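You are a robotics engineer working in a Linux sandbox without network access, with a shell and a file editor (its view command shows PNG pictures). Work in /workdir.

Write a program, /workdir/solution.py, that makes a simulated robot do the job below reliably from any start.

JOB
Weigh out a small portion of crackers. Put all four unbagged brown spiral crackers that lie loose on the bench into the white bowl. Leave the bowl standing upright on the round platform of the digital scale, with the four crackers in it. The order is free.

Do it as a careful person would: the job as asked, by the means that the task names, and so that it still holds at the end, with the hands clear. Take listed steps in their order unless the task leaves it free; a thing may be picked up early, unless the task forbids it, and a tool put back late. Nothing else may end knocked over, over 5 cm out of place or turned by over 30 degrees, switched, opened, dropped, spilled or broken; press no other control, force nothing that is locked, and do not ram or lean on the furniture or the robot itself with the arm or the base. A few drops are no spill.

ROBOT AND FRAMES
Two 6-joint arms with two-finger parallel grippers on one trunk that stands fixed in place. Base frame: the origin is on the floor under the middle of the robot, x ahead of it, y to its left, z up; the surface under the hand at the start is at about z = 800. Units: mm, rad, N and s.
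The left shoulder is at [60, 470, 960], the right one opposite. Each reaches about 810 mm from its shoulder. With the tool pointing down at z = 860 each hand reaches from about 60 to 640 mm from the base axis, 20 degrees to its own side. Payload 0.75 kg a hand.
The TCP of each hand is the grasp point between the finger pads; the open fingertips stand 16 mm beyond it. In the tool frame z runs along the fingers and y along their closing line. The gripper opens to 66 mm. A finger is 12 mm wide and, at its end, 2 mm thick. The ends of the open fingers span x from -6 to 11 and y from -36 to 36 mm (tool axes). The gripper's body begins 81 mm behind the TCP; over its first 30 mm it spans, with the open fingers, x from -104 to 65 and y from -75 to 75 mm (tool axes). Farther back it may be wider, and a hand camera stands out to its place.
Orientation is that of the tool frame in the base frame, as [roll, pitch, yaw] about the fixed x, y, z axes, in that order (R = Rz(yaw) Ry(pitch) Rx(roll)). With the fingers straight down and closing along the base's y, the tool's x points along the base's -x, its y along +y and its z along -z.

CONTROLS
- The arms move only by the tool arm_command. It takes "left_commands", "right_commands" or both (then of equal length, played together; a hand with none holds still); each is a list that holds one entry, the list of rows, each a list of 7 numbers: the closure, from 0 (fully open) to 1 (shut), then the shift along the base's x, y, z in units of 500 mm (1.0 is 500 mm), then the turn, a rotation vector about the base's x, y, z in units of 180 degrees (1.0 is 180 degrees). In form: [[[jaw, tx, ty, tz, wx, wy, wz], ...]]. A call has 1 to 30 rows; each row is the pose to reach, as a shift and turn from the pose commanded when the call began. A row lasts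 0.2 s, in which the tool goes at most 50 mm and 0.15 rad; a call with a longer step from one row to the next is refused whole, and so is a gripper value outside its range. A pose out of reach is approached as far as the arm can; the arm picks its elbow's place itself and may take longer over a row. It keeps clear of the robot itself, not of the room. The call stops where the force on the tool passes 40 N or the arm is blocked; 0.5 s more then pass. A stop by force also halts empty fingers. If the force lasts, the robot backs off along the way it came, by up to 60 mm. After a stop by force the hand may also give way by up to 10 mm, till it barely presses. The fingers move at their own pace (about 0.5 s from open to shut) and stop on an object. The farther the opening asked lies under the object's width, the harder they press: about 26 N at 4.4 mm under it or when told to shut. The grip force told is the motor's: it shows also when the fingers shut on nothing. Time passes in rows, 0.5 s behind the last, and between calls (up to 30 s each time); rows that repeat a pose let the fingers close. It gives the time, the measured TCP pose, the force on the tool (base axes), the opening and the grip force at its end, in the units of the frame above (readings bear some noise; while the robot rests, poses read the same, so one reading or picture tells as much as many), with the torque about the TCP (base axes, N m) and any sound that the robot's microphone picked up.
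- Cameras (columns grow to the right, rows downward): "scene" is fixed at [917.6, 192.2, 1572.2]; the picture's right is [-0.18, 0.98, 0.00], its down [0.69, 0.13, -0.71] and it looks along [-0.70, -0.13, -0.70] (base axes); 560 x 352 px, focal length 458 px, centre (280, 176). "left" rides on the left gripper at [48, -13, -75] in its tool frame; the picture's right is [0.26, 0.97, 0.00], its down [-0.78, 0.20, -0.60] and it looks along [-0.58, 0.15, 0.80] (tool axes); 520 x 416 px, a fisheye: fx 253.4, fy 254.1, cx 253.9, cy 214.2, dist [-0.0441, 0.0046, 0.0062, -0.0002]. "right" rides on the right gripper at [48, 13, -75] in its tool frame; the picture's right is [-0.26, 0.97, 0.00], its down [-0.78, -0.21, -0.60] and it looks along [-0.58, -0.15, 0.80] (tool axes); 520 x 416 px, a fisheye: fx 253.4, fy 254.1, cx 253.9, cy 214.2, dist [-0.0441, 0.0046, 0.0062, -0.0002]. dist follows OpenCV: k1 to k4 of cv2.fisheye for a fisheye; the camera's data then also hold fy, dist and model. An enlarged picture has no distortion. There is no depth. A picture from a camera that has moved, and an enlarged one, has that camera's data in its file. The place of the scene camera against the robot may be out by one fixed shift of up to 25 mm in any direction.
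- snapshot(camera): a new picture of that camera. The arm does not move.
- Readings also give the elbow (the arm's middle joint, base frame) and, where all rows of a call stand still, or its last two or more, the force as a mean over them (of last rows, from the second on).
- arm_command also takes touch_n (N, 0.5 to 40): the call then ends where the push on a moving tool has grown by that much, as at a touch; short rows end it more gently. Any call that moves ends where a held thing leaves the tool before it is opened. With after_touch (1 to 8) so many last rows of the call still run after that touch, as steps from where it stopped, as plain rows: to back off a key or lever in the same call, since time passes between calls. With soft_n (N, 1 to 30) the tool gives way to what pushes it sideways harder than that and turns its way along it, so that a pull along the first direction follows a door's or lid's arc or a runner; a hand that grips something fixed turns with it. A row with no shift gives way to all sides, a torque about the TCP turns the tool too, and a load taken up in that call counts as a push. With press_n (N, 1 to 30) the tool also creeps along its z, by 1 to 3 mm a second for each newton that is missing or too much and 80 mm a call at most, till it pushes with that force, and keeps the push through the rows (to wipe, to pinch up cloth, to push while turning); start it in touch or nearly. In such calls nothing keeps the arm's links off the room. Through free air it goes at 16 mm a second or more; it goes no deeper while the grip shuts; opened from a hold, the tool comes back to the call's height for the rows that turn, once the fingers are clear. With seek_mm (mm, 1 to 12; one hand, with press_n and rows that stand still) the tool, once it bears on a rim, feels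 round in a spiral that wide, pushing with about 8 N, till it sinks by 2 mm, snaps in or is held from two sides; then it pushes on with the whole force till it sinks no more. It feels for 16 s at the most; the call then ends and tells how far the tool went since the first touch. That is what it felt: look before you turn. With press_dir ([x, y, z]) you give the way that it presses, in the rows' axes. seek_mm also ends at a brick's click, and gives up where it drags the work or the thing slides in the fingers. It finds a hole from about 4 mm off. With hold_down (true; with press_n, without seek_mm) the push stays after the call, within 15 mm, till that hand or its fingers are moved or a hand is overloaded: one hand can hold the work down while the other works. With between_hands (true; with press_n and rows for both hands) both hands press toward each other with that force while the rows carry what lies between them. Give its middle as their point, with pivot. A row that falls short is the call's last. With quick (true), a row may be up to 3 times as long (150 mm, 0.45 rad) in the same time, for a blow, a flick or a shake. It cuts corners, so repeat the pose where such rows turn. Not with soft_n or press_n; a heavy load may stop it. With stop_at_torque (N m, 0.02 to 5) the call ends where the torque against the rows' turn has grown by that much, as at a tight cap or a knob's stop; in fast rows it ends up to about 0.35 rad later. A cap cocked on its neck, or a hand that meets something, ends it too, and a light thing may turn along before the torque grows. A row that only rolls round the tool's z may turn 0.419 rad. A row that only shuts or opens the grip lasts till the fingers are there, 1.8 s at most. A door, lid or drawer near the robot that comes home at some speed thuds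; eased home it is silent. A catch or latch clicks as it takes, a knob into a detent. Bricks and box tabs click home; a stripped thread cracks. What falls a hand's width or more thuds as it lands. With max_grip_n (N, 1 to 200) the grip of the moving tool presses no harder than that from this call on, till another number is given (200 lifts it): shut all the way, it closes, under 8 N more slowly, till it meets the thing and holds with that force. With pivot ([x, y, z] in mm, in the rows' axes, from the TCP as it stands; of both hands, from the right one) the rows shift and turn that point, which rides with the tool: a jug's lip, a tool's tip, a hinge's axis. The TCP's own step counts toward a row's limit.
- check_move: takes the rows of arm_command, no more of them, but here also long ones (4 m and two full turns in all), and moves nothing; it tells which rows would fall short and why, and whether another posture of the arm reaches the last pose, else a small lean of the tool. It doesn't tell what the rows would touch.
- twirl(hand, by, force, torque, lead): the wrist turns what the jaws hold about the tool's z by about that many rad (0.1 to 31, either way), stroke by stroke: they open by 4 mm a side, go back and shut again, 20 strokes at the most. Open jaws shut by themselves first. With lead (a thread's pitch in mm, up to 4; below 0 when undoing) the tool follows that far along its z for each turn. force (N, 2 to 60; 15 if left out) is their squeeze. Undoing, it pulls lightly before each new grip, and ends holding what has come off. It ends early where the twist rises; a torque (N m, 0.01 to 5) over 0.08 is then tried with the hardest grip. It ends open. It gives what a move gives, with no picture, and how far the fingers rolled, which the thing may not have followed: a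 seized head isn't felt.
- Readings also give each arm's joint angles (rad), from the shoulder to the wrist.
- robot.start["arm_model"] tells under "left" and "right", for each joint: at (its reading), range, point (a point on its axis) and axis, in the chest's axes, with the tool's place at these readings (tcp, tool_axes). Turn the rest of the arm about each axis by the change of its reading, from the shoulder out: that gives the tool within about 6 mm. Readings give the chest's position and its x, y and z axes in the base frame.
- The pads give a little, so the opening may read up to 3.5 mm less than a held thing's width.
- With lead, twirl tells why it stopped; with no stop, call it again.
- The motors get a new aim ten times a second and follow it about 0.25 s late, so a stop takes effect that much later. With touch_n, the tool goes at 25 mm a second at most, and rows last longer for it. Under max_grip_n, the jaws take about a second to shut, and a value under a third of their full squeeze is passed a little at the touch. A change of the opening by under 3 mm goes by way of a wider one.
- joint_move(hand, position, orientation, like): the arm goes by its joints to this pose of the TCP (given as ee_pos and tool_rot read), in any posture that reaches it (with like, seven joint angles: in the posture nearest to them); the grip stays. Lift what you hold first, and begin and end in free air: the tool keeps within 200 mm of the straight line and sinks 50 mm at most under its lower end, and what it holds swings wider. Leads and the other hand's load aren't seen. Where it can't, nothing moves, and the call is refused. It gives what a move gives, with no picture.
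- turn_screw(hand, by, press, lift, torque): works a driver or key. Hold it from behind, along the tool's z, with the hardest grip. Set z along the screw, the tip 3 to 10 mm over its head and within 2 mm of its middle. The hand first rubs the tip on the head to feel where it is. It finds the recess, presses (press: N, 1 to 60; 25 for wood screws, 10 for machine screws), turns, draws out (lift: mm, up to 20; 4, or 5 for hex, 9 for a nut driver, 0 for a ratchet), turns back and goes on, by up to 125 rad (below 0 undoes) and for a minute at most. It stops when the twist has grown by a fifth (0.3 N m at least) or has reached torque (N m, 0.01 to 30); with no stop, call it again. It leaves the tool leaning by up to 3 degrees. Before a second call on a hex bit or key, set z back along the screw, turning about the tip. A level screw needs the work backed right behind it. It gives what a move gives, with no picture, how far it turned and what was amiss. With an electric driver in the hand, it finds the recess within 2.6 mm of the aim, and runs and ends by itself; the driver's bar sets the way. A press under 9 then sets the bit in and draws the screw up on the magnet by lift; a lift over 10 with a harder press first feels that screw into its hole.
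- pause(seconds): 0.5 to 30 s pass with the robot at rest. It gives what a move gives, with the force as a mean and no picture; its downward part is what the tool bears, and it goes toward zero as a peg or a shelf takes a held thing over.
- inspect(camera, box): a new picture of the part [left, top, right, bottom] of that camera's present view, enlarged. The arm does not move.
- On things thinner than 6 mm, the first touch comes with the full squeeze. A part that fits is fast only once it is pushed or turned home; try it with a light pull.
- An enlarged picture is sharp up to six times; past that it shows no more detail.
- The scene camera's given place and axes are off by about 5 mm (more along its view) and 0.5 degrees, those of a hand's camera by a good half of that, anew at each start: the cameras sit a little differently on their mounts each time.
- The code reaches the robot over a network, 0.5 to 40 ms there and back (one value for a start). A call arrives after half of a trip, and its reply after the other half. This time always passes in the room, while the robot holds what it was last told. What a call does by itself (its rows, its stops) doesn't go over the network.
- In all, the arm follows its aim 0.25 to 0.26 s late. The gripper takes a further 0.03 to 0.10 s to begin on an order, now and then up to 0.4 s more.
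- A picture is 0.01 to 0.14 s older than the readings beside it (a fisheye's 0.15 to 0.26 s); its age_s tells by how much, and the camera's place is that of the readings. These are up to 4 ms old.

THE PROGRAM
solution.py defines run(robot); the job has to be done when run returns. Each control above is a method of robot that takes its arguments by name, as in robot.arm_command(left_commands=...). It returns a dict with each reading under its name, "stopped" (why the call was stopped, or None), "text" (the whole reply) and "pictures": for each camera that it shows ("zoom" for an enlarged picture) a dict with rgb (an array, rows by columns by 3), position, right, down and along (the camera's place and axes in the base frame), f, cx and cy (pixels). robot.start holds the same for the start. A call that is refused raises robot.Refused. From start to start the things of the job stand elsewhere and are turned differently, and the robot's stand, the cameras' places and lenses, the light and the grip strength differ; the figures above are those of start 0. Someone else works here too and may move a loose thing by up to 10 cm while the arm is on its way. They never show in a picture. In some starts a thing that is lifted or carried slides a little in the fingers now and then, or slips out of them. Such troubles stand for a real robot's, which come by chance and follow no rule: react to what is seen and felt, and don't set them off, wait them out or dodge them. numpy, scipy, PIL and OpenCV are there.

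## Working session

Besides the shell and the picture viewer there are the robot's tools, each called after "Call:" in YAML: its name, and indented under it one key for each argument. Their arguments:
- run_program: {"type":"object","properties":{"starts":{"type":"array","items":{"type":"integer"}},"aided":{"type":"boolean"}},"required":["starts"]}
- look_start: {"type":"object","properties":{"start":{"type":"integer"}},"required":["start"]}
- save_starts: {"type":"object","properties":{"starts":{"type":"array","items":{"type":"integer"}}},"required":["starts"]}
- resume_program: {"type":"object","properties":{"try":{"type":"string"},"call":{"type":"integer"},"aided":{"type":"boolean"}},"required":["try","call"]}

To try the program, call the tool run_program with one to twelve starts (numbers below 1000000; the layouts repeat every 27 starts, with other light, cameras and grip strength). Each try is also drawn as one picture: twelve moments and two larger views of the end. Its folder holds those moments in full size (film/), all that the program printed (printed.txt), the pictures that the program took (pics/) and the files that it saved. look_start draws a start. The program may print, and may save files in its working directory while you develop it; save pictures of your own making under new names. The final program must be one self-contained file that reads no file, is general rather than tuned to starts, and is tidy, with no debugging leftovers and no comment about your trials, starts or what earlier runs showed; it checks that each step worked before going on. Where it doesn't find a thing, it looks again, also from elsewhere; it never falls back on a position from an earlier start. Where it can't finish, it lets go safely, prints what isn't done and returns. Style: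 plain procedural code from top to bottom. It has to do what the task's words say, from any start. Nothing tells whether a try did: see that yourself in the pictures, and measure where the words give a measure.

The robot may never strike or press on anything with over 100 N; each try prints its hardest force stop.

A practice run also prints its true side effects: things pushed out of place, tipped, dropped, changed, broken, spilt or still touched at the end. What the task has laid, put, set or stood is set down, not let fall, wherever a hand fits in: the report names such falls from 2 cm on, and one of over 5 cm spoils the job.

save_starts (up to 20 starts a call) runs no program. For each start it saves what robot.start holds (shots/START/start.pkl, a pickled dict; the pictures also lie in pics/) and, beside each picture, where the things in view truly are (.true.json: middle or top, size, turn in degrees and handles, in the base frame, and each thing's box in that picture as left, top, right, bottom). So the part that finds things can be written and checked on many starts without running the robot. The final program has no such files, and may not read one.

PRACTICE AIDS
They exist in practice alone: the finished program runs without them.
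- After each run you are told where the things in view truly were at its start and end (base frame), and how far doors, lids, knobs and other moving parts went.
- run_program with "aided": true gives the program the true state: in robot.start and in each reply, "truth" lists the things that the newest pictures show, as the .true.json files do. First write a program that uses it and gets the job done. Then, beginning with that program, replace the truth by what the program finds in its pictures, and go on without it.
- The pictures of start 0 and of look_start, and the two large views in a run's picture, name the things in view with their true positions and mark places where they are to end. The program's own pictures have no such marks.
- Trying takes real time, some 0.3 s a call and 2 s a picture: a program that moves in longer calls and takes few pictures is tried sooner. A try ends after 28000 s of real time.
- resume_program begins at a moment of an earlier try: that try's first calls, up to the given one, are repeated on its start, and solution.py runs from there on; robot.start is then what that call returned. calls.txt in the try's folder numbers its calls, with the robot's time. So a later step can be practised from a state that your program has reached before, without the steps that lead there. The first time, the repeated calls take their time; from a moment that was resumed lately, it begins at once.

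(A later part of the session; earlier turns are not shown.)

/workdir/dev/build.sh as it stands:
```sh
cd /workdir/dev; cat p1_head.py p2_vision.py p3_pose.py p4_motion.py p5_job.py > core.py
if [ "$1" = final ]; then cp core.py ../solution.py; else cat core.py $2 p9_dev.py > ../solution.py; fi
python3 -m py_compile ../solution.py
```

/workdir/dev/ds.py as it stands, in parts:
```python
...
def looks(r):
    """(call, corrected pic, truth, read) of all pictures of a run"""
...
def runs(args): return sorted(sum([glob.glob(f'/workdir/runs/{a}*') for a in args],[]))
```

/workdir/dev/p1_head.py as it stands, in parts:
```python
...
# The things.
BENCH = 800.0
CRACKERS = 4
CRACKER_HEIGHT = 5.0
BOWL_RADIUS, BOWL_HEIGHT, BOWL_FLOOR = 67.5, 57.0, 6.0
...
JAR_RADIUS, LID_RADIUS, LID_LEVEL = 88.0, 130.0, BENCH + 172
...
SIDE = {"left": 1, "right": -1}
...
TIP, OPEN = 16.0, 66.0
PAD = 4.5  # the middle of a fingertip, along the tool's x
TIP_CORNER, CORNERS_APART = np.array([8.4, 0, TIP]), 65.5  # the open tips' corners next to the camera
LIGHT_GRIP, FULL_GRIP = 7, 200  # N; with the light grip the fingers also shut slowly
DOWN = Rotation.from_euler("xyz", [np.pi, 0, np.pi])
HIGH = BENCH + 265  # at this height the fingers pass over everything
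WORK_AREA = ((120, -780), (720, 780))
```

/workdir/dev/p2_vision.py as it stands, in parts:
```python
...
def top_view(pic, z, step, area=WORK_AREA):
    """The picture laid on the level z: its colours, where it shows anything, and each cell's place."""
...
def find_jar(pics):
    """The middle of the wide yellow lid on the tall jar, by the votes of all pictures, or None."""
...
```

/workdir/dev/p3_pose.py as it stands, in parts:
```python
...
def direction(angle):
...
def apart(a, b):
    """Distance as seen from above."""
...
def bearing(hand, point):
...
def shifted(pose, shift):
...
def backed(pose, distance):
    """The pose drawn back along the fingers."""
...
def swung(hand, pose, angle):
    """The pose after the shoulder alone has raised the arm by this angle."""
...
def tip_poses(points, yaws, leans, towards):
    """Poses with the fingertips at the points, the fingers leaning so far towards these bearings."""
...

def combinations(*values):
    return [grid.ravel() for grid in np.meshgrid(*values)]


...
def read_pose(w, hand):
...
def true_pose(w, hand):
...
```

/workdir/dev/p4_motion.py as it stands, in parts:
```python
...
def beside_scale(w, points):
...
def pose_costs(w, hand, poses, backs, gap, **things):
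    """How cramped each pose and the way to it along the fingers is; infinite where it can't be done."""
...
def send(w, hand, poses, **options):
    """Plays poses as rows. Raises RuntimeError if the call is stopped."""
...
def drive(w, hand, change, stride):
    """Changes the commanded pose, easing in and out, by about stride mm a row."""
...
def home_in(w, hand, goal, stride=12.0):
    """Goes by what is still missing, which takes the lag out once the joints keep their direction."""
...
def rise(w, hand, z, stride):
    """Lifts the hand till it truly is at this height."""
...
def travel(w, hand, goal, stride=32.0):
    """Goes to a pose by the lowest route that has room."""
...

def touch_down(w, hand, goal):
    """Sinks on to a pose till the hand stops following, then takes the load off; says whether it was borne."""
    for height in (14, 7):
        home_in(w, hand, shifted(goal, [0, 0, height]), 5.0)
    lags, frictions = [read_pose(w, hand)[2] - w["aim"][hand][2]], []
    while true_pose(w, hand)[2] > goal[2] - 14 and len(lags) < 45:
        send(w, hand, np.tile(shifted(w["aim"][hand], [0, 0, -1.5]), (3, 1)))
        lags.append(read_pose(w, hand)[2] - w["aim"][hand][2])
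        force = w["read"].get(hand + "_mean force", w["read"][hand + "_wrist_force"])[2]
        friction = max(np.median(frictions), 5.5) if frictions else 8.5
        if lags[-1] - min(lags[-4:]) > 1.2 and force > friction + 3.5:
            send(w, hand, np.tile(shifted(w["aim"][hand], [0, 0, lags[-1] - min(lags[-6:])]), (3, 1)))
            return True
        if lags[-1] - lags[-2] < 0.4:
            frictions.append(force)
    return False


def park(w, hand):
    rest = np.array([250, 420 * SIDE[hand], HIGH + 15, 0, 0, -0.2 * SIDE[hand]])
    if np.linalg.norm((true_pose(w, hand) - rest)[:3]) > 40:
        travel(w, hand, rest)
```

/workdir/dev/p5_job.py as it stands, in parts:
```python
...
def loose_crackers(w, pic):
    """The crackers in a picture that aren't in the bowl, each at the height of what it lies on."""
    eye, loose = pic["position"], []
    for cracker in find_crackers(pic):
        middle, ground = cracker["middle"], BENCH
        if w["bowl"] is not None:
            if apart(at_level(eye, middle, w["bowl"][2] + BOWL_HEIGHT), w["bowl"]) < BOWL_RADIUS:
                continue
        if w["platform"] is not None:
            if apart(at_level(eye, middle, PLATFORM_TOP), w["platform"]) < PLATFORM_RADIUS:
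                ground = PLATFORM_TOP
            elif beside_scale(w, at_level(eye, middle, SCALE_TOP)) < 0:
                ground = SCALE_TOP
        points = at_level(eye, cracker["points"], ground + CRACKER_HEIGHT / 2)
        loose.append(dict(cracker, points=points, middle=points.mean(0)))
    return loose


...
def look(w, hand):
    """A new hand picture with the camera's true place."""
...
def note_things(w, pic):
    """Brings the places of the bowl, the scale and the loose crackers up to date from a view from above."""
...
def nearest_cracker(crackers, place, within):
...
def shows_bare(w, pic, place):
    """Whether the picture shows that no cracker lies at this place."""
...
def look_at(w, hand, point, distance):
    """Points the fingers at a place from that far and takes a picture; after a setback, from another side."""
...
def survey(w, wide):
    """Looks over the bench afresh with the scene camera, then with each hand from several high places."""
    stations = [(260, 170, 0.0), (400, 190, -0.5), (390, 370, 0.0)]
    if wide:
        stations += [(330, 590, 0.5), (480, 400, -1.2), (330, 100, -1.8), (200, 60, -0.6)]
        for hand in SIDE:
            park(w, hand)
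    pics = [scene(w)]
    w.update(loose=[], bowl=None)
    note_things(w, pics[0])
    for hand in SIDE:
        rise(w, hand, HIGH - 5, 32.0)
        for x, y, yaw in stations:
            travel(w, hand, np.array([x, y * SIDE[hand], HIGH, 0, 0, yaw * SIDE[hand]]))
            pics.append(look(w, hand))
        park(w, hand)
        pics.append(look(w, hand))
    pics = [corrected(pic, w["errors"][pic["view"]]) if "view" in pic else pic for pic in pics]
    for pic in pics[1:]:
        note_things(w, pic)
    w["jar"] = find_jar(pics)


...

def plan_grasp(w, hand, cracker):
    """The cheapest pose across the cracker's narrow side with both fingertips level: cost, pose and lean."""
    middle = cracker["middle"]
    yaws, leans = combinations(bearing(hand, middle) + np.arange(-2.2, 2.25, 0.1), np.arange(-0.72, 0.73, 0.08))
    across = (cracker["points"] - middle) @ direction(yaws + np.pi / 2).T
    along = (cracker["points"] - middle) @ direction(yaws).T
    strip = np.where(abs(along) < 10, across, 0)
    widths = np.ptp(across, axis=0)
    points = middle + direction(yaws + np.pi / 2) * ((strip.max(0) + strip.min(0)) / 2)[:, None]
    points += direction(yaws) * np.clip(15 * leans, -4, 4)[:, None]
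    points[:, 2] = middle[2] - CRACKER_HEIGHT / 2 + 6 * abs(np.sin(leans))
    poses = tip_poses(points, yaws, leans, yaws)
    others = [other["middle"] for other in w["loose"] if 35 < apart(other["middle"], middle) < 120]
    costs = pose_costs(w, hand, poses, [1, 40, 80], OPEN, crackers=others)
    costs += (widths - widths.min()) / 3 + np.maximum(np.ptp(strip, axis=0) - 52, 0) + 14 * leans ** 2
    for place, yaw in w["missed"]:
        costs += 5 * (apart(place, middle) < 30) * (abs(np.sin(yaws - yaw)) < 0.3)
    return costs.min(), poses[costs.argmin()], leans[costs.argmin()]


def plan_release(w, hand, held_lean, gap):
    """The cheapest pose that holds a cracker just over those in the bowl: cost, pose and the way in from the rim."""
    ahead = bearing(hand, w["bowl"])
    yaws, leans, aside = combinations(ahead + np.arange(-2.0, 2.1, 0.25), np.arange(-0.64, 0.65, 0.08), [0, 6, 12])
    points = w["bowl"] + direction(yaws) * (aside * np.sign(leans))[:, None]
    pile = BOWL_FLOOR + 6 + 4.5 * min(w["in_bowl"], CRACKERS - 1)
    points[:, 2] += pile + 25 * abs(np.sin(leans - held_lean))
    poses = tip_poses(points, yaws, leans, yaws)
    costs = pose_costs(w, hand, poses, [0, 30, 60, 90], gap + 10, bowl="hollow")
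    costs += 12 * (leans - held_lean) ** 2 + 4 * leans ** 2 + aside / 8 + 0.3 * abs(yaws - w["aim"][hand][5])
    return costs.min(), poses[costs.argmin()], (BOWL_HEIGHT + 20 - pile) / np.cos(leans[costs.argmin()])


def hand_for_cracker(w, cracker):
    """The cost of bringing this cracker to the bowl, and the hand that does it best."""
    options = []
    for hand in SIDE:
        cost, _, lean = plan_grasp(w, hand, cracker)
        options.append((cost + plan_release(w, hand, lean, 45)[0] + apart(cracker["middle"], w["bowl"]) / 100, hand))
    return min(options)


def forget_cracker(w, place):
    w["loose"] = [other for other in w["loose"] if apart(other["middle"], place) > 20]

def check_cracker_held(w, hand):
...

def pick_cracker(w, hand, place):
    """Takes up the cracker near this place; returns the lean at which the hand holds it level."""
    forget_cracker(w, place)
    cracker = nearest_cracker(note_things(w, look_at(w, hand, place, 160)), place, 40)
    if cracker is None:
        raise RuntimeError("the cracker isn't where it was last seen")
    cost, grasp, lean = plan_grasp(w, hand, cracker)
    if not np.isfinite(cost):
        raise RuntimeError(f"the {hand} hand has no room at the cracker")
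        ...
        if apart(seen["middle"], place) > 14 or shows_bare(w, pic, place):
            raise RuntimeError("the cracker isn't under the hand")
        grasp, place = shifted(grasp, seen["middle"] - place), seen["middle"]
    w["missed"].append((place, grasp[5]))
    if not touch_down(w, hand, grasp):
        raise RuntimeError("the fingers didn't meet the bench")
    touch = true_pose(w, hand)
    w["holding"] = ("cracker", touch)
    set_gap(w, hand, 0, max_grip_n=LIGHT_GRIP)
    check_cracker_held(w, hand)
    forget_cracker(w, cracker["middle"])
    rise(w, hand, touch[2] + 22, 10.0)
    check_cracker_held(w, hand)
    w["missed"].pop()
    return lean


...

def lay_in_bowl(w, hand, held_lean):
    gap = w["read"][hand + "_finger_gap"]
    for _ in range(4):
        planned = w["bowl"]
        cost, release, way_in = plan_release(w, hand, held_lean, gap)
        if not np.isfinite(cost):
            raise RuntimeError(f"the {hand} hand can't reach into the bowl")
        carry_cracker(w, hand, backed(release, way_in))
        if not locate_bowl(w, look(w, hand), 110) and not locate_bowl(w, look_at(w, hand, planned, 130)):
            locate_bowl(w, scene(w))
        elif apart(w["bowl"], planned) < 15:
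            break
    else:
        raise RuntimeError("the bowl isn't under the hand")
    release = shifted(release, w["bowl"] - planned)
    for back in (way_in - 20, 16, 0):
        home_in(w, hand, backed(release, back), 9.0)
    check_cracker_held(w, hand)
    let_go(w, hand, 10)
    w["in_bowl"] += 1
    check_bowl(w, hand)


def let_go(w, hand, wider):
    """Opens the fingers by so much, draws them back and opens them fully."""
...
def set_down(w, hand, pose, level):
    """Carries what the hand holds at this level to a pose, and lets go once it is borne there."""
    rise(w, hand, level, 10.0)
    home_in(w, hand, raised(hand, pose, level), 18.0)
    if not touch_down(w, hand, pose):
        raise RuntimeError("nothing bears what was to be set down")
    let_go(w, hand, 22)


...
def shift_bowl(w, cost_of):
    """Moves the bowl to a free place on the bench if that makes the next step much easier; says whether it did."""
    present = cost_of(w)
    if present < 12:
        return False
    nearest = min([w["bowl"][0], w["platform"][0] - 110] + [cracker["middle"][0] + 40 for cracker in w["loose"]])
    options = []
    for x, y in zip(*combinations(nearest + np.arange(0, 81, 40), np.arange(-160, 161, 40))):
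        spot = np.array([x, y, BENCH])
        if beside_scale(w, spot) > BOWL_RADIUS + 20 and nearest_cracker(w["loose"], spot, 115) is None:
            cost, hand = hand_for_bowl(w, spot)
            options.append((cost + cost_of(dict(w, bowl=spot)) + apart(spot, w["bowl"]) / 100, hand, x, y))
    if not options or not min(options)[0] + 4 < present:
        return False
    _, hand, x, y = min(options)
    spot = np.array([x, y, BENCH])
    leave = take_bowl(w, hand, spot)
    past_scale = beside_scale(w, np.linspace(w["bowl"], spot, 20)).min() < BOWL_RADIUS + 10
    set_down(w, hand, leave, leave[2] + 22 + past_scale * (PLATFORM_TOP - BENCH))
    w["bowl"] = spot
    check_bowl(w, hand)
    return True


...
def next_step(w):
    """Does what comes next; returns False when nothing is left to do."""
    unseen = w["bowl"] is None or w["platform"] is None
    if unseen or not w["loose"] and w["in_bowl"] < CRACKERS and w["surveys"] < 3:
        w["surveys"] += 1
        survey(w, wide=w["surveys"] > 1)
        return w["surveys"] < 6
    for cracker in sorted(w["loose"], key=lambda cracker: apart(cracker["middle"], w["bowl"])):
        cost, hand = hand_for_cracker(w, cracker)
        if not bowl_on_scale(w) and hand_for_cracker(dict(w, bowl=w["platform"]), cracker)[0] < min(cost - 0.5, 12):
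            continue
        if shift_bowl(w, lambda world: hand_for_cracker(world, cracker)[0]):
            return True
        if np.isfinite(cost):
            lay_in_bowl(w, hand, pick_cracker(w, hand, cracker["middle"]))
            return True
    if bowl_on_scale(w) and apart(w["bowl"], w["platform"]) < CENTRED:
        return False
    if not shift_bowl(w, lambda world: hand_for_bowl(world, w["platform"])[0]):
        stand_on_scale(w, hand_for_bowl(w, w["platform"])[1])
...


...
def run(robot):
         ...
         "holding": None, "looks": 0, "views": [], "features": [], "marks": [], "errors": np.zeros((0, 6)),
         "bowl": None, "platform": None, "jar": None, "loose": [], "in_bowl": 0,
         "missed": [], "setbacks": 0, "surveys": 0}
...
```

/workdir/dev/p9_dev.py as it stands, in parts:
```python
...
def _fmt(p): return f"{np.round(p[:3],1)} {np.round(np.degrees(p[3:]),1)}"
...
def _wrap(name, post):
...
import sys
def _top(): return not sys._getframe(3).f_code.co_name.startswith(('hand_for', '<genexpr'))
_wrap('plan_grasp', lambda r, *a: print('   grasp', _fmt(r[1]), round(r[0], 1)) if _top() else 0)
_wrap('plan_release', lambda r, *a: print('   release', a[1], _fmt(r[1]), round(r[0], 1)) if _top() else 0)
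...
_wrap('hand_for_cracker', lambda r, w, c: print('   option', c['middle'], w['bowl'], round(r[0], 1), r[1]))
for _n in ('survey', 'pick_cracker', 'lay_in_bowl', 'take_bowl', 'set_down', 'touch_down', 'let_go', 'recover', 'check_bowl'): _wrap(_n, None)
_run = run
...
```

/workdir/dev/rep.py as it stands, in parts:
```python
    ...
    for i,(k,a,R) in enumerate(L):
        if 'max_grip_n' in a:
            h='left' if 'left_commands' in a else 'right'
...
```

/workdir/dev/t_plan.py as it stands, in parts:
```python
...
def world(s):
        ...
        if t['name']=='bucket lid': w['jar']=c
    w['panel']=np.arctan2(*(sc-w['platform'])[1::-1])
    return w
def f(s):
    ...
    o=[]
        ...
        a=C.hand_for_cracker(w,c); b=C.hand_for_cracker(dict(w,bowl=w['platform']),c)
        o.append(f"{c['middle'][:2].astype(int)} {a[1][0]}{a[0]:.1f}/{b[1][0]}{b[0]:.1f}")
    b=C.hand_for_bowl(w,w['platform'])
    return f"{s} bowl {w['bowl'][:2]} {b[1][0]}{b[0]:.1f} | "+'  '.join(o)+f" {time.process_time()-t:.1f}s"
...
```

View /tmp/m.png

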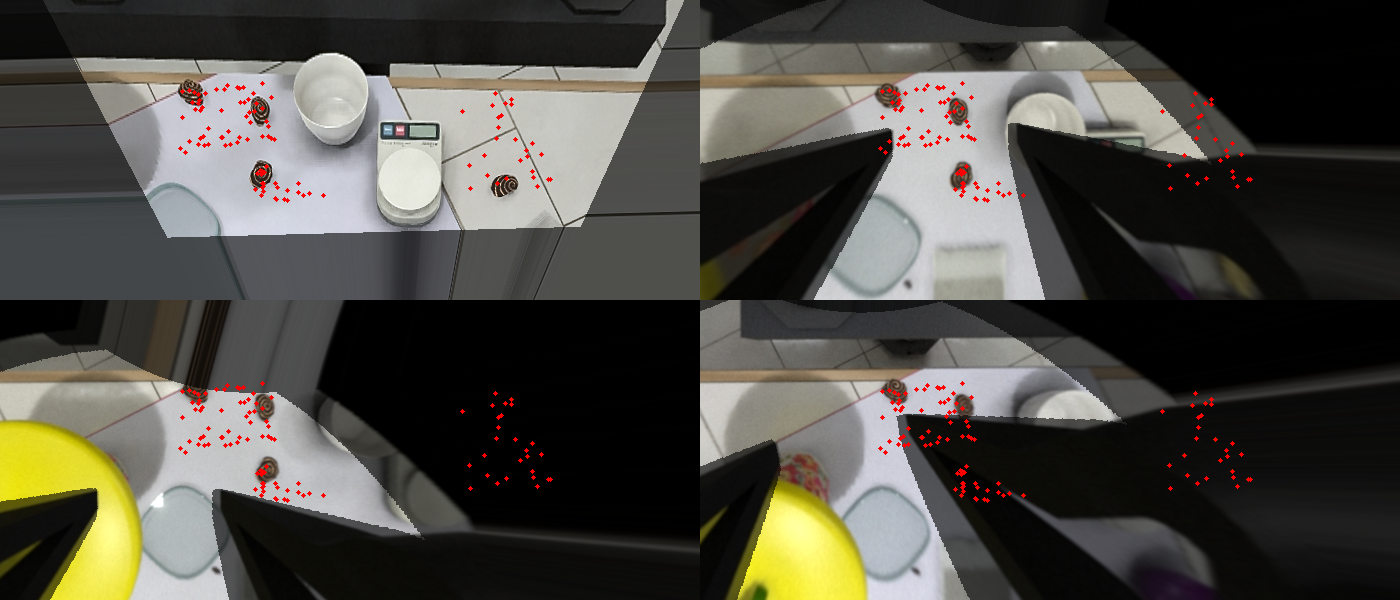

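```bash
cd /workdir/dev; python3 rep.py 010 011 | cut -c1-250; sh build.sh; python3 t_fp.py 010 011
```

```text
010_start0 228 33r:46.2/0 54r:35.2/26 85r:38.7/26 115r:44.2/26 143l:3.3/26 178l:38.5/26 204l:2.2/26
     32 Setback: stopped in row 1 (right hand): the force on the tool passed its limit at 40 N (the readings are from 
     227 Done: the bowl stands on the scale with the four crackers in it.
010_start1 174 35r:34.1/32 65r:37.9/33 96r:40.6/32 123l:1.9/33 157l:37.7/33
     173 Done: the bowl stands on the scale with the four crackers in it.
010_start2 316 32r:46.6/0 52r:0.0/24 75r:37.9/32 104r:40.2/33 134r:0.0/25 152r:0.0/26 172r:0.0/26 196r:0.0/24 216r:0.0/22 237r:34.2/33 265l:2.1/33 301l:39.7/33
     31 Setback: stopped in row 1 (right hand): the force on the tool passed its limit at 40 N (the readings are from 
     51 Setback: stopped in row 1 (right hand): the force on the tool passed its limit at 40 N (the readings are from 
     134 Setback: the cracker isn't held across its width
     152 Setback: the cracker isn't held across its width
     172 Setback: the cracker isn't held across its width
     196 Setback: the cracker isn't held across its width
     216 Setback: the cracker isn't held across its width
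     315 Done: the bowl stands on the scale with the four crackers in it.
010_start3 171 32r:37.5/33 61r:34.0/33 93r:44.0/33 119r:1.9/33 154l:37.8/33
     170 Done: the bowl stands on the scale with the four crackers in it.
011_start0 204 34r:44.7/3 67r:39.4/7 97r:44.9/5 125r:44.9/6 151l:3.7/9 152l:3.7/9 187l:40.5/7
     102 Setback: stopped in row 5 (right hand): the held thing left the tool; the commanded pose is now the measured o
     203 Done: the bowl stands on the scale with the four crackers in it.
011_start2 242 32r:50.9/5 55r:56.3/2 78r:35.2/8 97r:34.2/6 128r:39.2/5 159r:41.3/6 186l:2.9/9 187l:2.7/9 227l:39.7/6
     34 Setback: the cracker isn't held across its width
     57 Setback: the cracker isn't held across its width
     79 Setback: stopped in row 3 (right hand): the held thing left the tool; the commanded pose is now the measured o
     241 Done: the bowl stands on the scale with the four crackers in it.
011_start4 468 37r:58.6/6 64r:41.3/8 97r:39.4/5 127r:35.4/7 173l:5.1/8 174l:4.6/33 224l:38.9/5 246l:0.0/26 267l:40.5/6 390l:8.4/6 444l:2.7/8 445l:1.9/33
     41 Setback: the cracker isn't held across its width
     145 Setback: the cracker isn't where it was last seen
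     150 Setback: the cracker isn't where it was last seen
     154 Setback: the cracker isn't where it was last seen
     158 Setback: the cracker isn't where it was last seen
     226 Setback: the cracker isn't held across its width
     246 Setback: the cracker isn't held across its width
     284 Setback: the cracker isn't where it was last seen
     289 Setback: the cracker isn't where it was last seen
     327 Setback: the cracker isn't where it was last seen
     331 Setback: the cracker isn't where it was last seen
     390 Setback: the cracker isn't held across its width
     417 Setback: the cracker isn't where it was last seen
     421 Setback: the cracker isn't where it was last seen
     426 Setback: the cracker isn't where it was last seen
     430 Setback: the cracker isn't where it was last seen
     467 Not done: only 1 of the 4 crackers are known to be in the bowl.
011_start5 288 34r:38.2/7 65r:41.4/5 98r:45.0/5 135l:2.5/7 136l:1.8/33 185l:38.9/5 207l:35.3/4
     116 Setback: the cracker isn't where it was last seen
     120 Setback: the cracker isn't where it was last seen
     187 Setback: the cracker isn't held across its width
     287 Not done: only 2 of the 4 crackers are known to be in the bowl.
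011_start6 397 34r:35.5/4 70r:0.0/2 92l:0.0/18 115r:40.8/5 143l:3.8/7 144l:3.4/24 194l:35.3/5 220l:40.6/6 286l:4.3/8 287l:3.8/24 363l:4.3/6 364l:4.3/6
     70 Setback: the cracker isn't held across its width
     92 Setback: the cracker isn't held across its width
     237 Setback: the cracker isn't where it was last seen
     241 Setback: the cracker isn't where it was last seen
     311 Setback: the cracker isn't where it was last seen
     316 Setback: the cracker isn't where it was last seen
     396 Not done: only 2 of the 4 crackers are known to be in the bowl.
011_start7 376 34r:42.3/8 63r:34.8/8 93r:41.7/6 157l:13.8/4 208l:16.8/4 246l:3.0/13 247l:3.0/12 289l:40.5/9
     111 Setback: the cracker isn't where it was last seen
     115 Setback: the left hand has no room at the cracker
     120 Setback: the left hand has no room at the cracker
     124 Setback: the cracker isn't where it was last seen
     128 Setback: the cracker isn't where it was last seen
     133 Setback: the left hand has no room at the cracker
     137 Setback: the left hand has no room at the cracker
     157 heard: thud
     157 Setback: the cracker isn't held across its width
     183 Setback: the cracker isn't where it was last seen
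     187 Setback: the cracker isn't where it was last seen
     208 Setback: the cracker isn't held across its width
     233 Setback: the cracker isn't where it was last seen
     306 Setback: the cracker isn't where it was last seen
     375 Not done: only 2 of the 4 crackers are known to be in the bowl.
fp 2 fn 1 tp 609
['011_5:4 [390 239]', '011_7:14 [294 234]']/workdir/dev/rep.py:16: SyntaxWarning: invalid escape sequence '\w'
  if re.match('Setback|CRASH|Not done|Done|Trace|\w+Error',l) or 'heard' in l: print('    ',last,l.strip()[:110] if 'heard' not in l else l[l.index('heard'):])
```

View /tmp/m.png

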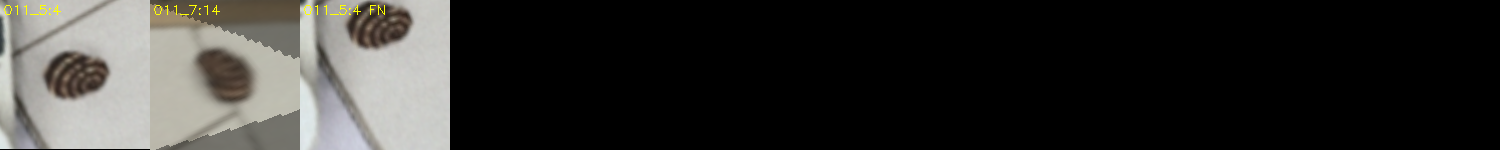

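```bash
cd /workdir/dev; cp p5_job.py p5_job.old; cp p4_motion.py p4_motion.old; cat > ed.py <<'E'
import re
def sub(f,a,b):
    s=open(f).read(); assert s.count(a)==1,(f,a,s.count(a)); open(f,'w').write(s.replace(a,b))
def put(f,name,text):
    """replace top-level function"""
    s=open(f).read(); m=re.search(r'^def '+name+r'\(.*?(?=\n\n\n|\n*\Z)',s,re.S|re.M); assert m,name
    open(f,'w').write(s[:m.start()]+text.strip('\n')+s[m.end():])
E
python3 - <<'E'
from ed import *
sub('p1_head.py','LIGHT_GRIP, FULL_GRIP = 7, 200  # N; with the light grip the fingers also shut slowly\n',
'''LIGHT_GRIP, FULL_GRIP = 3, 200  # N; with the light grip the fingers also shut slowly
GRASP_LEAN = -0.05  # a cracker's edge is so low that only nearly upright fingers catch it
SLIDING_GAP = 14.0  # both fingertips fit on top of a cracker
''')
sub('p1_head.py','BENCH = 800.0\n','BENCH = 800.0\nSTOCK_DEPTH = 380.0  # the bagged stock lies farther than this from the bench\'s near edge\n')
s=open('p2_vision.py').read().rstrip('\n')+'''


def find_bench_edge(pics):
    """The x at which the wooden rim along the bench's near edge begins, or None."""
    wood = shown = 0
    for pic in pics:
        colours, seen, places = top_view(pic, BENCH, 3.0, ((100, -400), (420, 400)))
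        red, green, blue = np.moveaxis(colours, 2, 0)
        wood = wood + (seen & (red > 0.35) & (red > 1.08 * green) & (green > 1.12 * blue)).sum(1)
        shown = shown + seen.sum(1)
    share = ndimage.uniform_filter1d(wood / (shown + 50), 7)
    return places[share.argmax(), 0, 0] - 12 if share.max() > 0.15 else None
'''
open('p2_vision.py','w').write(s+'\n')
sub('p3_pose.py','def combinations(','''def standing_poses(points, yaws, leans):
    """Poses in which both fingertips stand on the points' level, with the points midway between them."""
    lift = PAD * np.sin(leans) + 6 * abs(np.sin(leans))
    return tip_poses(points + PAD * direction(yaws) + np.outer(lift, [0, 0, 1]), yaws, leans, yaws)


def combinations(''')
put('p4_motion.py','set_gap','''
def settle(w, hand, pose, **options):
    """Commands a pose close by and rests there; returns the upward force read on the hand."""
    send(w, hand, np.tile(pose, (3, 1)), **options)
    return w["read"].get(hand + "_mean force", w["read"][hand + "_wrist_force"])[2]


def set_gap(w, hand, gap, grip=FULL_GRIP):
    w["gap"][hand] = min(gap, OPEN)
    settle(w, hand, w["aim"][hand], max_grip_n=grip)
    return w["read"][hand + "_finger_gap"]
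''')
put('p4_motion.py','touch_down','''
def touch_down(w, hand, goal):
    """Sinks on to a pose till the hand stops following; returns the pose at which it is borne."""
    for height in (15, 8):
        home_in(w, hand, shifted(goal, [0, 0, height]), 5.0)
    lags, frictions = [read_pose(w, hand)[2] - w["aim"][hand][2]], []
    while true_pose(w, hand)[2] > goal[2] - 14 and len(lags) < 45:
        force = settle(w, hand, shifted(w["aim"][hand], [0, 0, -1.5]))
        lags.append(read_pose(w, hand)[2] - w["aim"][hand][2])
        friction = max(np.median(frictions), 5.5) if frictions else 8.5
        if lags[-1] - min(lags[-4:]) > 1.2 and force > friction + 3.5:
            return true_pose(w, hand)
        if lags[-1] - lags[-2] < 0.4:
            frictions.append(force)
    raise RuntimeError("the hand met nothing on its way down")


def ease_off(w, hand, wanted):
    """Lets the shoulder take the arm's weight back till the force reads as wanted, without lifting the hand."""
    level, force = read_pose(w, hand)[2], settle(w, hand, w["aim"][hand])
    for _ in range(6):
        if force > wanted + 1.5 and read_pose(w, hand)[2] < level + 0.4:
            force = settle(w, hand, swung(hand, w["aim"][hand], min(0.0016 * (force - wanted), 0.02)))
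''')
sub('p5_job.py','''        middle, ground = cracker["middle"], BENCH
''','''        middle, ground = cracker["middle"], BENCH
        if w["edge"] is not None and not 0 < middle[0] - w["edge"] < STOCK_DEPTH:
            continue
''')
sub('p5_job.py','''    for pic in pics[1:]:
        note_things(w, pic)
    w["jar"] = find_jar(pics)
''','''    w.update(loose=[], jar=find_jar(pics), edge=find_bench_edge(pics))
    for pic in pics:
        note_things(w, pic)
''')
put('p5_job.py','plan_grasp','''
def holds_on(cracker, yaws):
    """At each yaw, the point between the fingers from which the cracker is least apt to slide out of them,
    its width there, and how apt that is."""
    corners = cracker["points"][cv2.convexHull(cracker["points"][:, :2].astype(np.float32), returnPoints=False)[:, 0]]
    outline = np.vstack(np.linspace(corners, np.roll(corners, 1, axis=0), 10)) - cracker["middle"]
    offsets = np.arange(-16.0, 17.0, 2.0)[:, None]
    along, across = ((outline @ direction(angles).T)[:, None] for angles in (yaws, yaws + np.pi / 2))
    touched = np.where(abs(along - offsets) < 6, across, 0)
    widths, middles = np.ptp(touched, axis=0), (touched.max(0) + touched.min(0)) / 2
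    taper = widths - ndimage.minimum_filter(widths, (11, 7), mode="nearest")
    risks = taper + (offsets / 6) ** 2 + widths.max(0) / 2.5
    best = (risks.argmin(0), np.arange(len(yaws)))
    points = direction(yaws) * offsets[best[0]] + direction(yaws + np.pi / 2) * middles[best][:, None]
    return cracker["middle"] + points, widths[best], risks[best] - risks.min()


def other_crackers(w, cracker):
    return [other["middle"] for other in w["loose"] if 30 < apart(other["middle"], cracker["middle"]) < 220]


def plan_grasp(w, hand, cracker, shift=0.0):
    """The cheapest way to take a cracker by two edges, once it is shifted by so much: cost, pose and opening."""
    place = cracker["middle"] + shift
    turns = bearing(hand, place) + np.arange(-2.5, 2.55, 0.1)
    points, widths, risks = holds_on(cracker, turns)
    holds, leans = combinations(np.flatnonzero((risks < 5) & (widths < OPEN - 10)),
                                GRASP_LEAN + np.array([-0.05, 0, 0.05, 0.1]))
    if not len(holds):
        return np.inf, None, OPEN
    poses = standing_poses(points[holds] + shift - [0, 0, CRACKER_HEIGHT / 2], turns[holds], leans)
    costs = pose_costs(w, hand, poses, [1, 40, 80], OPEN - 8, crackers=other_crackers(w, cracker))
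    costs += risks[holds] + ((leans - GRASP_LEAN) / 0.06) ** 2
    for missed in w["missed"]:
        costs += (apart(missed, place) < 25) * (1.2 + (abs(turns[holds] - missed[5]) < 0.15))
    if w["edge"] is not None:
        costs += max(w["edge"] + 70 - place[0], 0) / 5
    return costs.min(), poses[costs.argmin()], widths[holds[costs.argmin()]] + 10


def free_spot(w, places, radius, crackers):
    """Whether a round thing would be on the bench and clear of the scale, the jar and these crackers."""
    free = beside_scale(w, places) > radius
    for middle, size in [(w["jar"], JAR_RADIUS)] + [(middle, 30) for middle in crackers]:
        if middle is not None:
            free &= apart(places, middle) > radius + size
    return free & (places[..., 0] - radius > (w["edge"] or w["platform"][0] - 200))


def plan_slide(w, hand, cracker):
    """The cheapest way to slide a cracker under the fingertips to a better place: cost with the grasp that
    follows, pose and shift."""
    middle, others = cracker["middle"], other_crackers(w, cracker)
    ahead = bearing(hand, middle)
    yaws, leans = combinations(ahead + np.arange(-1.5, 1.6, 0.5), np.arange(-0.45, 0.65, 0.15))
    poses = standing_poses(middle + [0, 0, CRACKER_HEIGHT / 2], yaws, leans)
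    first = pose_costs(w, hand, poses, [1, 40, 80], SLIDING_GAP) + 6 * leans ** 2
    poses, first = poses[first.argsort()[:12]], np.sort(first)[:12]
    best = (np.inf, None, None)
    for way, length in zip(*combinations(ahead + np.arange(8) * np.pi / 4, [35, 60, 90, 130])):
        shift = length * direction(way)
        track = middle + np.linspace(0.3, 1, 6)[:, None] * shift
        effort = 1.5 + length / 30
        if (effort + first[0] < best[0] and free_spot(w, track, 28, others).all()
                and apart(track, w["bowl"]).min() > BOWL_RADIUS + 5):
            costs = first + pose_costs(w, hand, shifted(poses, shift), [1, 80], SLIDING_GAP)
            cost = effort + costs.min() + plan_grasp(w, hand, cracker, shift)[0]
            if cost < best[0]:
                best = (cost, poses[costs.argmin()], shift)
    return best
''')
sub('p5_job.py','def plan_release(w, hand, held_lean, gap):','def plan_release(w, hand, gap):')
sub('p5_job.py','abs(np.sin(leans - held_lean))','abs(np.sin(leans - GRASP_LEAN))')
sub('p5_job.py','12 * (leans - held_lean) ** 2 + 4 * leans ** 2 +','16 * (leans - GRASP_LEAN) ** 2 +')
put('p5_job.py','hand_for_cracker','''
def hand_for_cracker(w, cracker):
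    """The cost of bringing this cracker to the bowl, and the hand that does it best."""
    options = []
    for hand in SIDE:
        take, lay = plan_grasp(w, hand, cracker)[0], plan_release(w, hand, 45)[0]
        if take > EASY and np.isfinite(lay):
            take = min(take, plan_slide(w, hand, cracker)[0])
        options.append((take + lay + apart(cracker["middle"], w["bowl"]) / 100, hand))
    return min(options)
''')
sub('p1_head.py','WORK_AREA =','EASY, HARD = 3.0, 12.0  # costs of a step: no better way is looked for below the one, any way above the other\nWORK_AREA =')
put('p5_job.py','pick_cracker','''
def reach_down(w, hand, place, pose, gap):
    """Brings the fingertips down to a pose at the cracker, following it by eye; returns where they stand."""
    w["missed"].append(pose)
    travel(w, hand, backed(pose, 80))
    w["gap"][hand] = gap
    for back in (55, 28):
        home_in(w, hand, backed(pose, back))
        pic = look(w, hand)
        seen = nearest_cracker(loose_crackers(w, pic), place, 40) or {"middle": place}
        if apart(seen["middle"], place) > 12 or shows_bare(w, pic, place):
            raise RuntimeError("the cracker isn't under the hand")
        pose, place = shifted(pose, seen["middle"] - place), seen["middle"]
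    touch = touch_down(w, hand, pose)
    if touch[2] > pose[2] + 9.5:
        raise RuntimeError("the fingers met something that stands higher than a cracker")
    return touch


def slide_cracker(w, hand, place, pose, shift):
    """Rests the fingertips on a cracker and draws it over the bench."""
    touch = reach_down(w, hand, place, pose, SLIDING_GAP)
    drive(w, hand, np.r_[shift * (1 + 5 / np.linalg.norm(shift)), 0, 0, 0], 3.0)
    rise(w, hand, touch[2] + 20, 10.0)
    let_go(w, hand, 0)
    forget_cracker(w, place)
    if nearest_cracker(note_things(w, look_at(w, hand, place + shift, 160)), place + shift, 25) is None:
        raise RuntimeError("the cracker didn't follow the fingers")


def pick_cracker(w, hand, place, grasp, gap):
    touch = reach_down(w, hand, place, grasp, gap)
    ease_off(w, hand, 0.5)
    w["holding"] = ("cracker", touch)
    set_gap(w, hand, 0, LIGHT_GRIP)
    check_cracker_held(w, hand)
    forget_cracker(w, place)
    ease_off(w, hand, -3.0)
    rise(w, hand, touch[2] + 20, 10.0)
    check_cracker_held(w, hand)
    w["missed"] = []


def fetch_cracker(w, hand, place):
    """Looks closely at the cracker near this place, then lays it in the bowl or slides it to a better place."""
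    forget_cracker(w, place)
    cracker = nearest_cracker(note_things(w, look_at(w, hand, place, 140)), place, 40)
    if cracker is None:
        raise RuntimeError("the cracker isn't where it was last seen")
    cost, grasp, gap = plan_grasp(w, hand, cracker)
    slide_cost, pose, shift = plan_slide(w, hand, cracker) if cost > EASY else (np.inf, None, None)
    if slide_cost < cost:
        slide_cracker(w, hand, cracker["middle"], pose, shift)
    elif np.isfinite(cost):
        # After a miss, one fingertip and then the other is set a little lower.
        roll = 0.01 * SIDE[hand] * (0, -1, 1, -2, 2)[len(w["missed"]) % 5]
        grasp[3:5] += roll * direction(grasp[5])[:2]
        pick_cracker(w, hand, cracker["middle"], grasp, gap)
        lay_in_bowl(w, hand)
    else:
        raise RuntimeError(f"the {hand} hand has no room at the cracker")
''')
sub('p5_job.py','def lay_in_bowl(w, hand, held_lean):','def lay_in_bowl(w, hand):')
sub('p5_job.py','plan_release(w, hand, held_lean, gap)','plan_release(w, hand, gap)')
sub('p5_job.py','lay_in_bowl(w, hand, pick_cracker(w, hand, cracker["middle"]))','fetch_cracker(w, hand, cracker["middle"])')
sub('p5_job.py','min(cost - 0.5, 12)','min(cost - 0.5, HARD)')
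sub('p5_job.py','if present < 12:','if present < HARD:')
sub('p5_job.py','''    set_gap(w, hand, 0, max_grip_n=LIGHT_GRIP)
    if not 0.8 < set_gap(w, hand, 0, max_grip_n=FULL_GRIP) < 9:''','''    for gap in (20, 13, 7):
        set_gap(w, hand, gap)
    if not 0.8 < set_gap(w, hand, 0) < 9:''')
sub('p5_job.py','''    if not touch_down(w, hand, pose):
        raise RuntimeError("nothing bears what was to be set down")
''','''    touch_down(w, hand, pose)
    ease_off(w, hand, 2.0)
''')
sub('p5_job.py','''        if beside_scale(w, spot) > BOWL_RADIUS + 20 and nearest_cracker(w["loose"], spot, 115) is None:''',
'''        if free_spot(w, spot, BOWL_RADIUS + 12, [cracker["middle"] for cracker in w["loose"]]):''')
sub('p5_job.py','"jar": None,','"jar": None, "edge": None,')
sub('p9_dev.py',"_wrap('plan_grasp', lambda r, *a: print('   grasp', _fmt(r[1]), round(r[0], 1)) if _top() else 0)",
"""_wrap('plan_grasp', lambda r, *a: print('   grasp', r[1] is not None and _fmt(r[1]), round(r[0], 1), round(r[2])) if _top() else 0)
_wrap('plan_slide', lambda r, *a: print('   slide', r[1] is not None and _fmt(r[1]), round(r[0], 1), r[2]) if _top() else 0)
_wrap('find_bench_edge', lambda r, p: print('   edge', r))
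_wrap('touch_down', lambda r, w, h, g: print('   touch', _fmt(r - g)))""")
sub('p9_dev.py',"('hand_for', '<genexpr')","('hand_for', '<genexpr', 'plan_')")
sub('p9_dev.py',"'survey', 'pick_cracker',","'survey', 'fetch_cracker', 'slide_cracker', 'pick_cracker',")
sub('t_plan.py',"    w['panel']=","    w['edge']=w['platform'][0]-240\n    w['panel']=")
sub('t_plan.py',"{b[1][0]}{b[0]:.1f}\")\n","{b[1][0]}{b[0]:.1f}\"+(f\" S{sl[2][:2].astype(int)}\" if (sl:=C.plan_slide(w,min(a,b)[1],c))[0]<C.plan_grasp(w,min(a,b)[1],c)[0] else ''))\n")
sub('t_plan.py','Pool(4)','Pool(2)')
E
sh build.sh; python3 t_plan.py; cat > t_edge.py <<'E'
from ds import *
for r in runs(sys.argv[1:]):
    LK=[]
    for x in looks(r):
        LK.append(x)
        if len(LK)==9: break
    px=[t['centre'][0] for t in LK[0][3] if t['name']=='round scale platform'][0]
    f=lambda e: e and e-px
    print(r[-12:],f(C.find_bench_edge([x[2] for x in LK])),f(C.find_bench_edge([LK[0][2]])))
E
python3 t_edge.py 010 011 017 018_start14
```

```text
{'name': 'spiral cracker', 'centre': [474.0, -95.0, 802.0], 'size': [57.0, 41.0, 5.0], 'yaw': -157.0, 'tilt': 0, 'foot_top_z': [800.0, 805.0], 'box': [162, 266, 184, 291]}
0 bowl [335.   4.] l1.2 | [474 -95] r2.1/linf  [ 287 -144] r4.9/l12.2 S[ 28 -20]  [ 334 -284] r3.6/linf  [411 404] l4.5/l2.7 2.4s
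1 bowl [445.  10.] l1.1 | [ 525 -124] r6.6/linf  [ 392 -117] r3.9/l14.6  [ 441 -198] r4.2/linf  [381 353] l6.2/l3.4 1.6s
2 bowl [319.   4.] l1.2 | [499 -81] r3.9/linf  [ 305 -168] r3.8/l19.4  [ 318 -258] r3.6/linf  [467 345] l4.2/l2.3 2.5s
3 bowl [ 330. -148.] r1.1 | [ 440 -279] r3.0/r9.5  [ 274 -313] r5.2/r12.6 S[34 -5]  [ 404 -429] r7.0/r13.8 S[-4 34]  [387 264] l14.0/l6.0 2.2s
4 bowl [332. -54.] l1.2 | [467 -98] r1.8/linf  [ 313 -245] r2.4/linf  [ 384 -174] r4.4/linf S[ 23 -25]  [453 415] l6.9/l3.6 2.6s
5 bowl [425. -46.] l1.1 | [ 467 -174] r1.9/linf  [ 377 -205] r2.9/linf  [ 277 -222] r5.7/linf S[34  2]  [430 238] l6.6/l5.6 2.1s
6 bowl [360.   0.] l1.1 | [490  -3] r7.7/l8.7 S[  3 -89]  [ 265 -125] r5.9/l10.3 S[ 51 -30]  [ 278 -217] r5.4/linf S[34  2]  [354 346] l4.5/l3.0 3.0s
7 bowl [339. -89.] l1.1 | [ 479 -174] r4.8/r18.6 S[34 -6]  [ 445 -236] r3.3/r17.5  [ 357 -333] r2.8/r17.5  [308 272] l8.1/l4.8 2.1s
8 bowl [373.  -7.] l1.1 | [ 479 -139] r2.4/linf  [ 304 -162] r3.4/l20.0  [ 391 -241] r3.2/linf  [321 273] l4.2/l3.0 2.7s
9 bowl [345. -32.] l1.1 | [ 467 -104] r1.8/linf  [ 379 -152] r4.4/linf S[-24 -24]  [ 389 -303] r3.6/linf  [472 374] l5.8/l3.4 2.6s
10 bowl [360. -56.] l1.2 | [ 479 -139] r2.0/linf  [ 300 -250] r4.5/linf  [ 397 -290] r6.8/linf S[-16  30]  [401 402] l6.9/l2.9 2.5s
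11 bowl [314. -98.] l1.2 | [ 451 -126] r1.8/r19.9  [ 271 -257] r2.1/r21.5  [ 333 -320] r5.6/r24.9 S[ 9 33]  [391 364] l8.4/l3.1 2.6s
12 bowl [254. -52.] l1.2 | [ 399 -176] r2.3/r20.4  [ 223 -225] r5.1/r24.4 S[34  6]  [ 321 -294] r3.6/r22.4  [257 311] l4.7/l3.5 2.8s
13 bowl [341. -27.] l1.1 | [ 445 -171] r2.5/linf  [ 315 -176] r2.1/l20.9  [ 285 -311] r5.9/linf S[28 20]  [455 313] l4.3/l2.6 2.6s
14 bowl [394. -69.] l1.2 | [540 -93] r6.1/linf S[ -7 -59]  [ 321 -246] r6.0/linf S[ 39 -45]  [ 425 -222] r1.9/linf  [500 273] l7.2/l6.3 2.0s
15 bowl [362. -30.] l1.1 | [ 471 -174] r2.7/linf  [ 294 -156] r4.8/l12.6 S[ 28 -20]  [ 389 -283] r3.2/linf  [408 381] l5.3/l3.1 2.3s
16 bowl [336. -63.] l1.2 | [ 482 -173] r2.2/linf  [ 323 -201] r2.8/linf  [ 305 -315] r4.8/linf  [379 331] l6.8/l3.5 2.4s
17 bowl [304. -36.] l1.2 | [ 485 -103] r2.5/linf  [ 373 -175] r1.9/linf  [ 289 -303] r5.8/linf S[34 -5]  [311 284] l4.5/l3.5 2.6s
18 bowl [419. -44.] l1.1 | [ 540 -178] r2.5/linf  [ 437 -240] r2.6/linf  [ 337 -289] r5.7/linf S[34 -7]  [460 268] l6.8/l3.9 1.6s
19 bowl [410.   0.] l1.1 | [547 -97] r6.8/linf S[-27 -21]  [ 402 -112] r5.1/l11.8 S[  0 -34]  [ 356 -253] r4.3/linf  [425 342] l5.0/l2.9 2.0s
20 bowl [346. -34.] l1.1 | [ 416 -174] r2.0/r20.4  [ 281 -207] r2.6/r21.4  [ 327 -299] r3.0/r21.7  [371 341] l5.1/l2.8 2.6s
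21 bowl [373. -48.] l1.1 | [ 374 -256] r2.9/linf  [ 375 -157] r4.3/linf S[ 24 -24]  [ 278 -250] r6.3/linf S[ 42 -42]  [458 395] l7.0/l3.5 2.4s
22 bowl [418. -31.] l1.1 | [537 -81] r6.1/linf S[ -6 -59]  [ 421 -164] r4.4/linf S[34 -2]  [ 413 -243] r2.7/linf  [336 289] l8.2/l7.3 S[ 29 -19] 1.7s
23 bowl [368.  14.] l1.1 | [ 442 -125] r3.1/linf  [ 306 -137] r3.6/l11.5  [ 280 -272] r6.8/linf S[34 -1]  [457 449] l5.6/l3.9 2.6s
24 bowl [343.  -3.] l1.1 | [ 381 -117] r4.4/l10.2 S[  1 -34]  [ 324 -206] r2.4/linf  [ 248 -153] r5.0/l11.0 S[33  8]  [247 373] l7.4/l6.1 3.3s
25 bowl [265. -74.] l1.2 | [ 450 -124] r2.6/r20.1  [ 271 -299] r2.7/r21.9  [ 294 -199] r4.3/r20.8 S[34  2]  [427 239] l4.8/l4.7 2.7s
26 bowl [360. -50.] l1.1 | [ 496 -148] r2.1/linf  [ 322 -192] r2.5/linf  [ 282 -335] r7.1/linf S[30 18]  [334 296] l6.2/l3.3 2.3s
s/010_start0 -248.0 -245.0
s/010_start1 -250.0 -247.0
s/010_start2 -242.0 -245.0
s/010_start3 -239.0 -266.0
s/011_start0 -245.0 -245.0
s/011_start2 -242.0 -245.0
s/011_start4 -245.0 -245.0
s/011_start5 -242.0 -239.0
s/011_start6 -242.0 -254.0
s/011_start7 -245.0 -251.0
/017_start12 -240.0 -249.0
/017_start13 -248.0 -227.0
/017_start20 -243.0 -258.0
/017_start21 -239.0 -248.0
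/017_start24 -237.0 -249.0
s/017_start4 -242.0 -245.0
/018_start14 -241.0 -262.0
```

```bash
cd /workdir/dev; sed -i 's/effort = 1.5 + length \/ 30/effort = 2.3 + length \/ 30/' p5_job.py; sed -i "s/re.match('Setback/re.match(r'Setback/" rep.py; python3 - <<'E'
from ed import *
sub('rep.py',"if 'max_grip_n' in a:","if 'max_grip_n' in a and a.get('left_commands',a.get('right_commands'))[0][0][0]==1:")
sub('rep.py',"    last=''\n","""    last=''
    T={}
    for k,a,R in L:
        for t in R.get('truth') or []: T[t['name'],tuple(t['size'][:2]) if t['name']=='spiral cracker' else 0]=t
    if T:
        b=np.array(T['weighing bowl',0]['centre']); print('      bowl off',b-T['round scale platform',0]['centre'],T['weighing bowl',0]['tilt'],'slides',txt.count('slide_cracker'),'touch',re.findall(r'touch \\[ *\\S+ +\\S+ +(\\S+) *\\]',txt))
""")
E
sh build.sh
```

```text
(no output)
```

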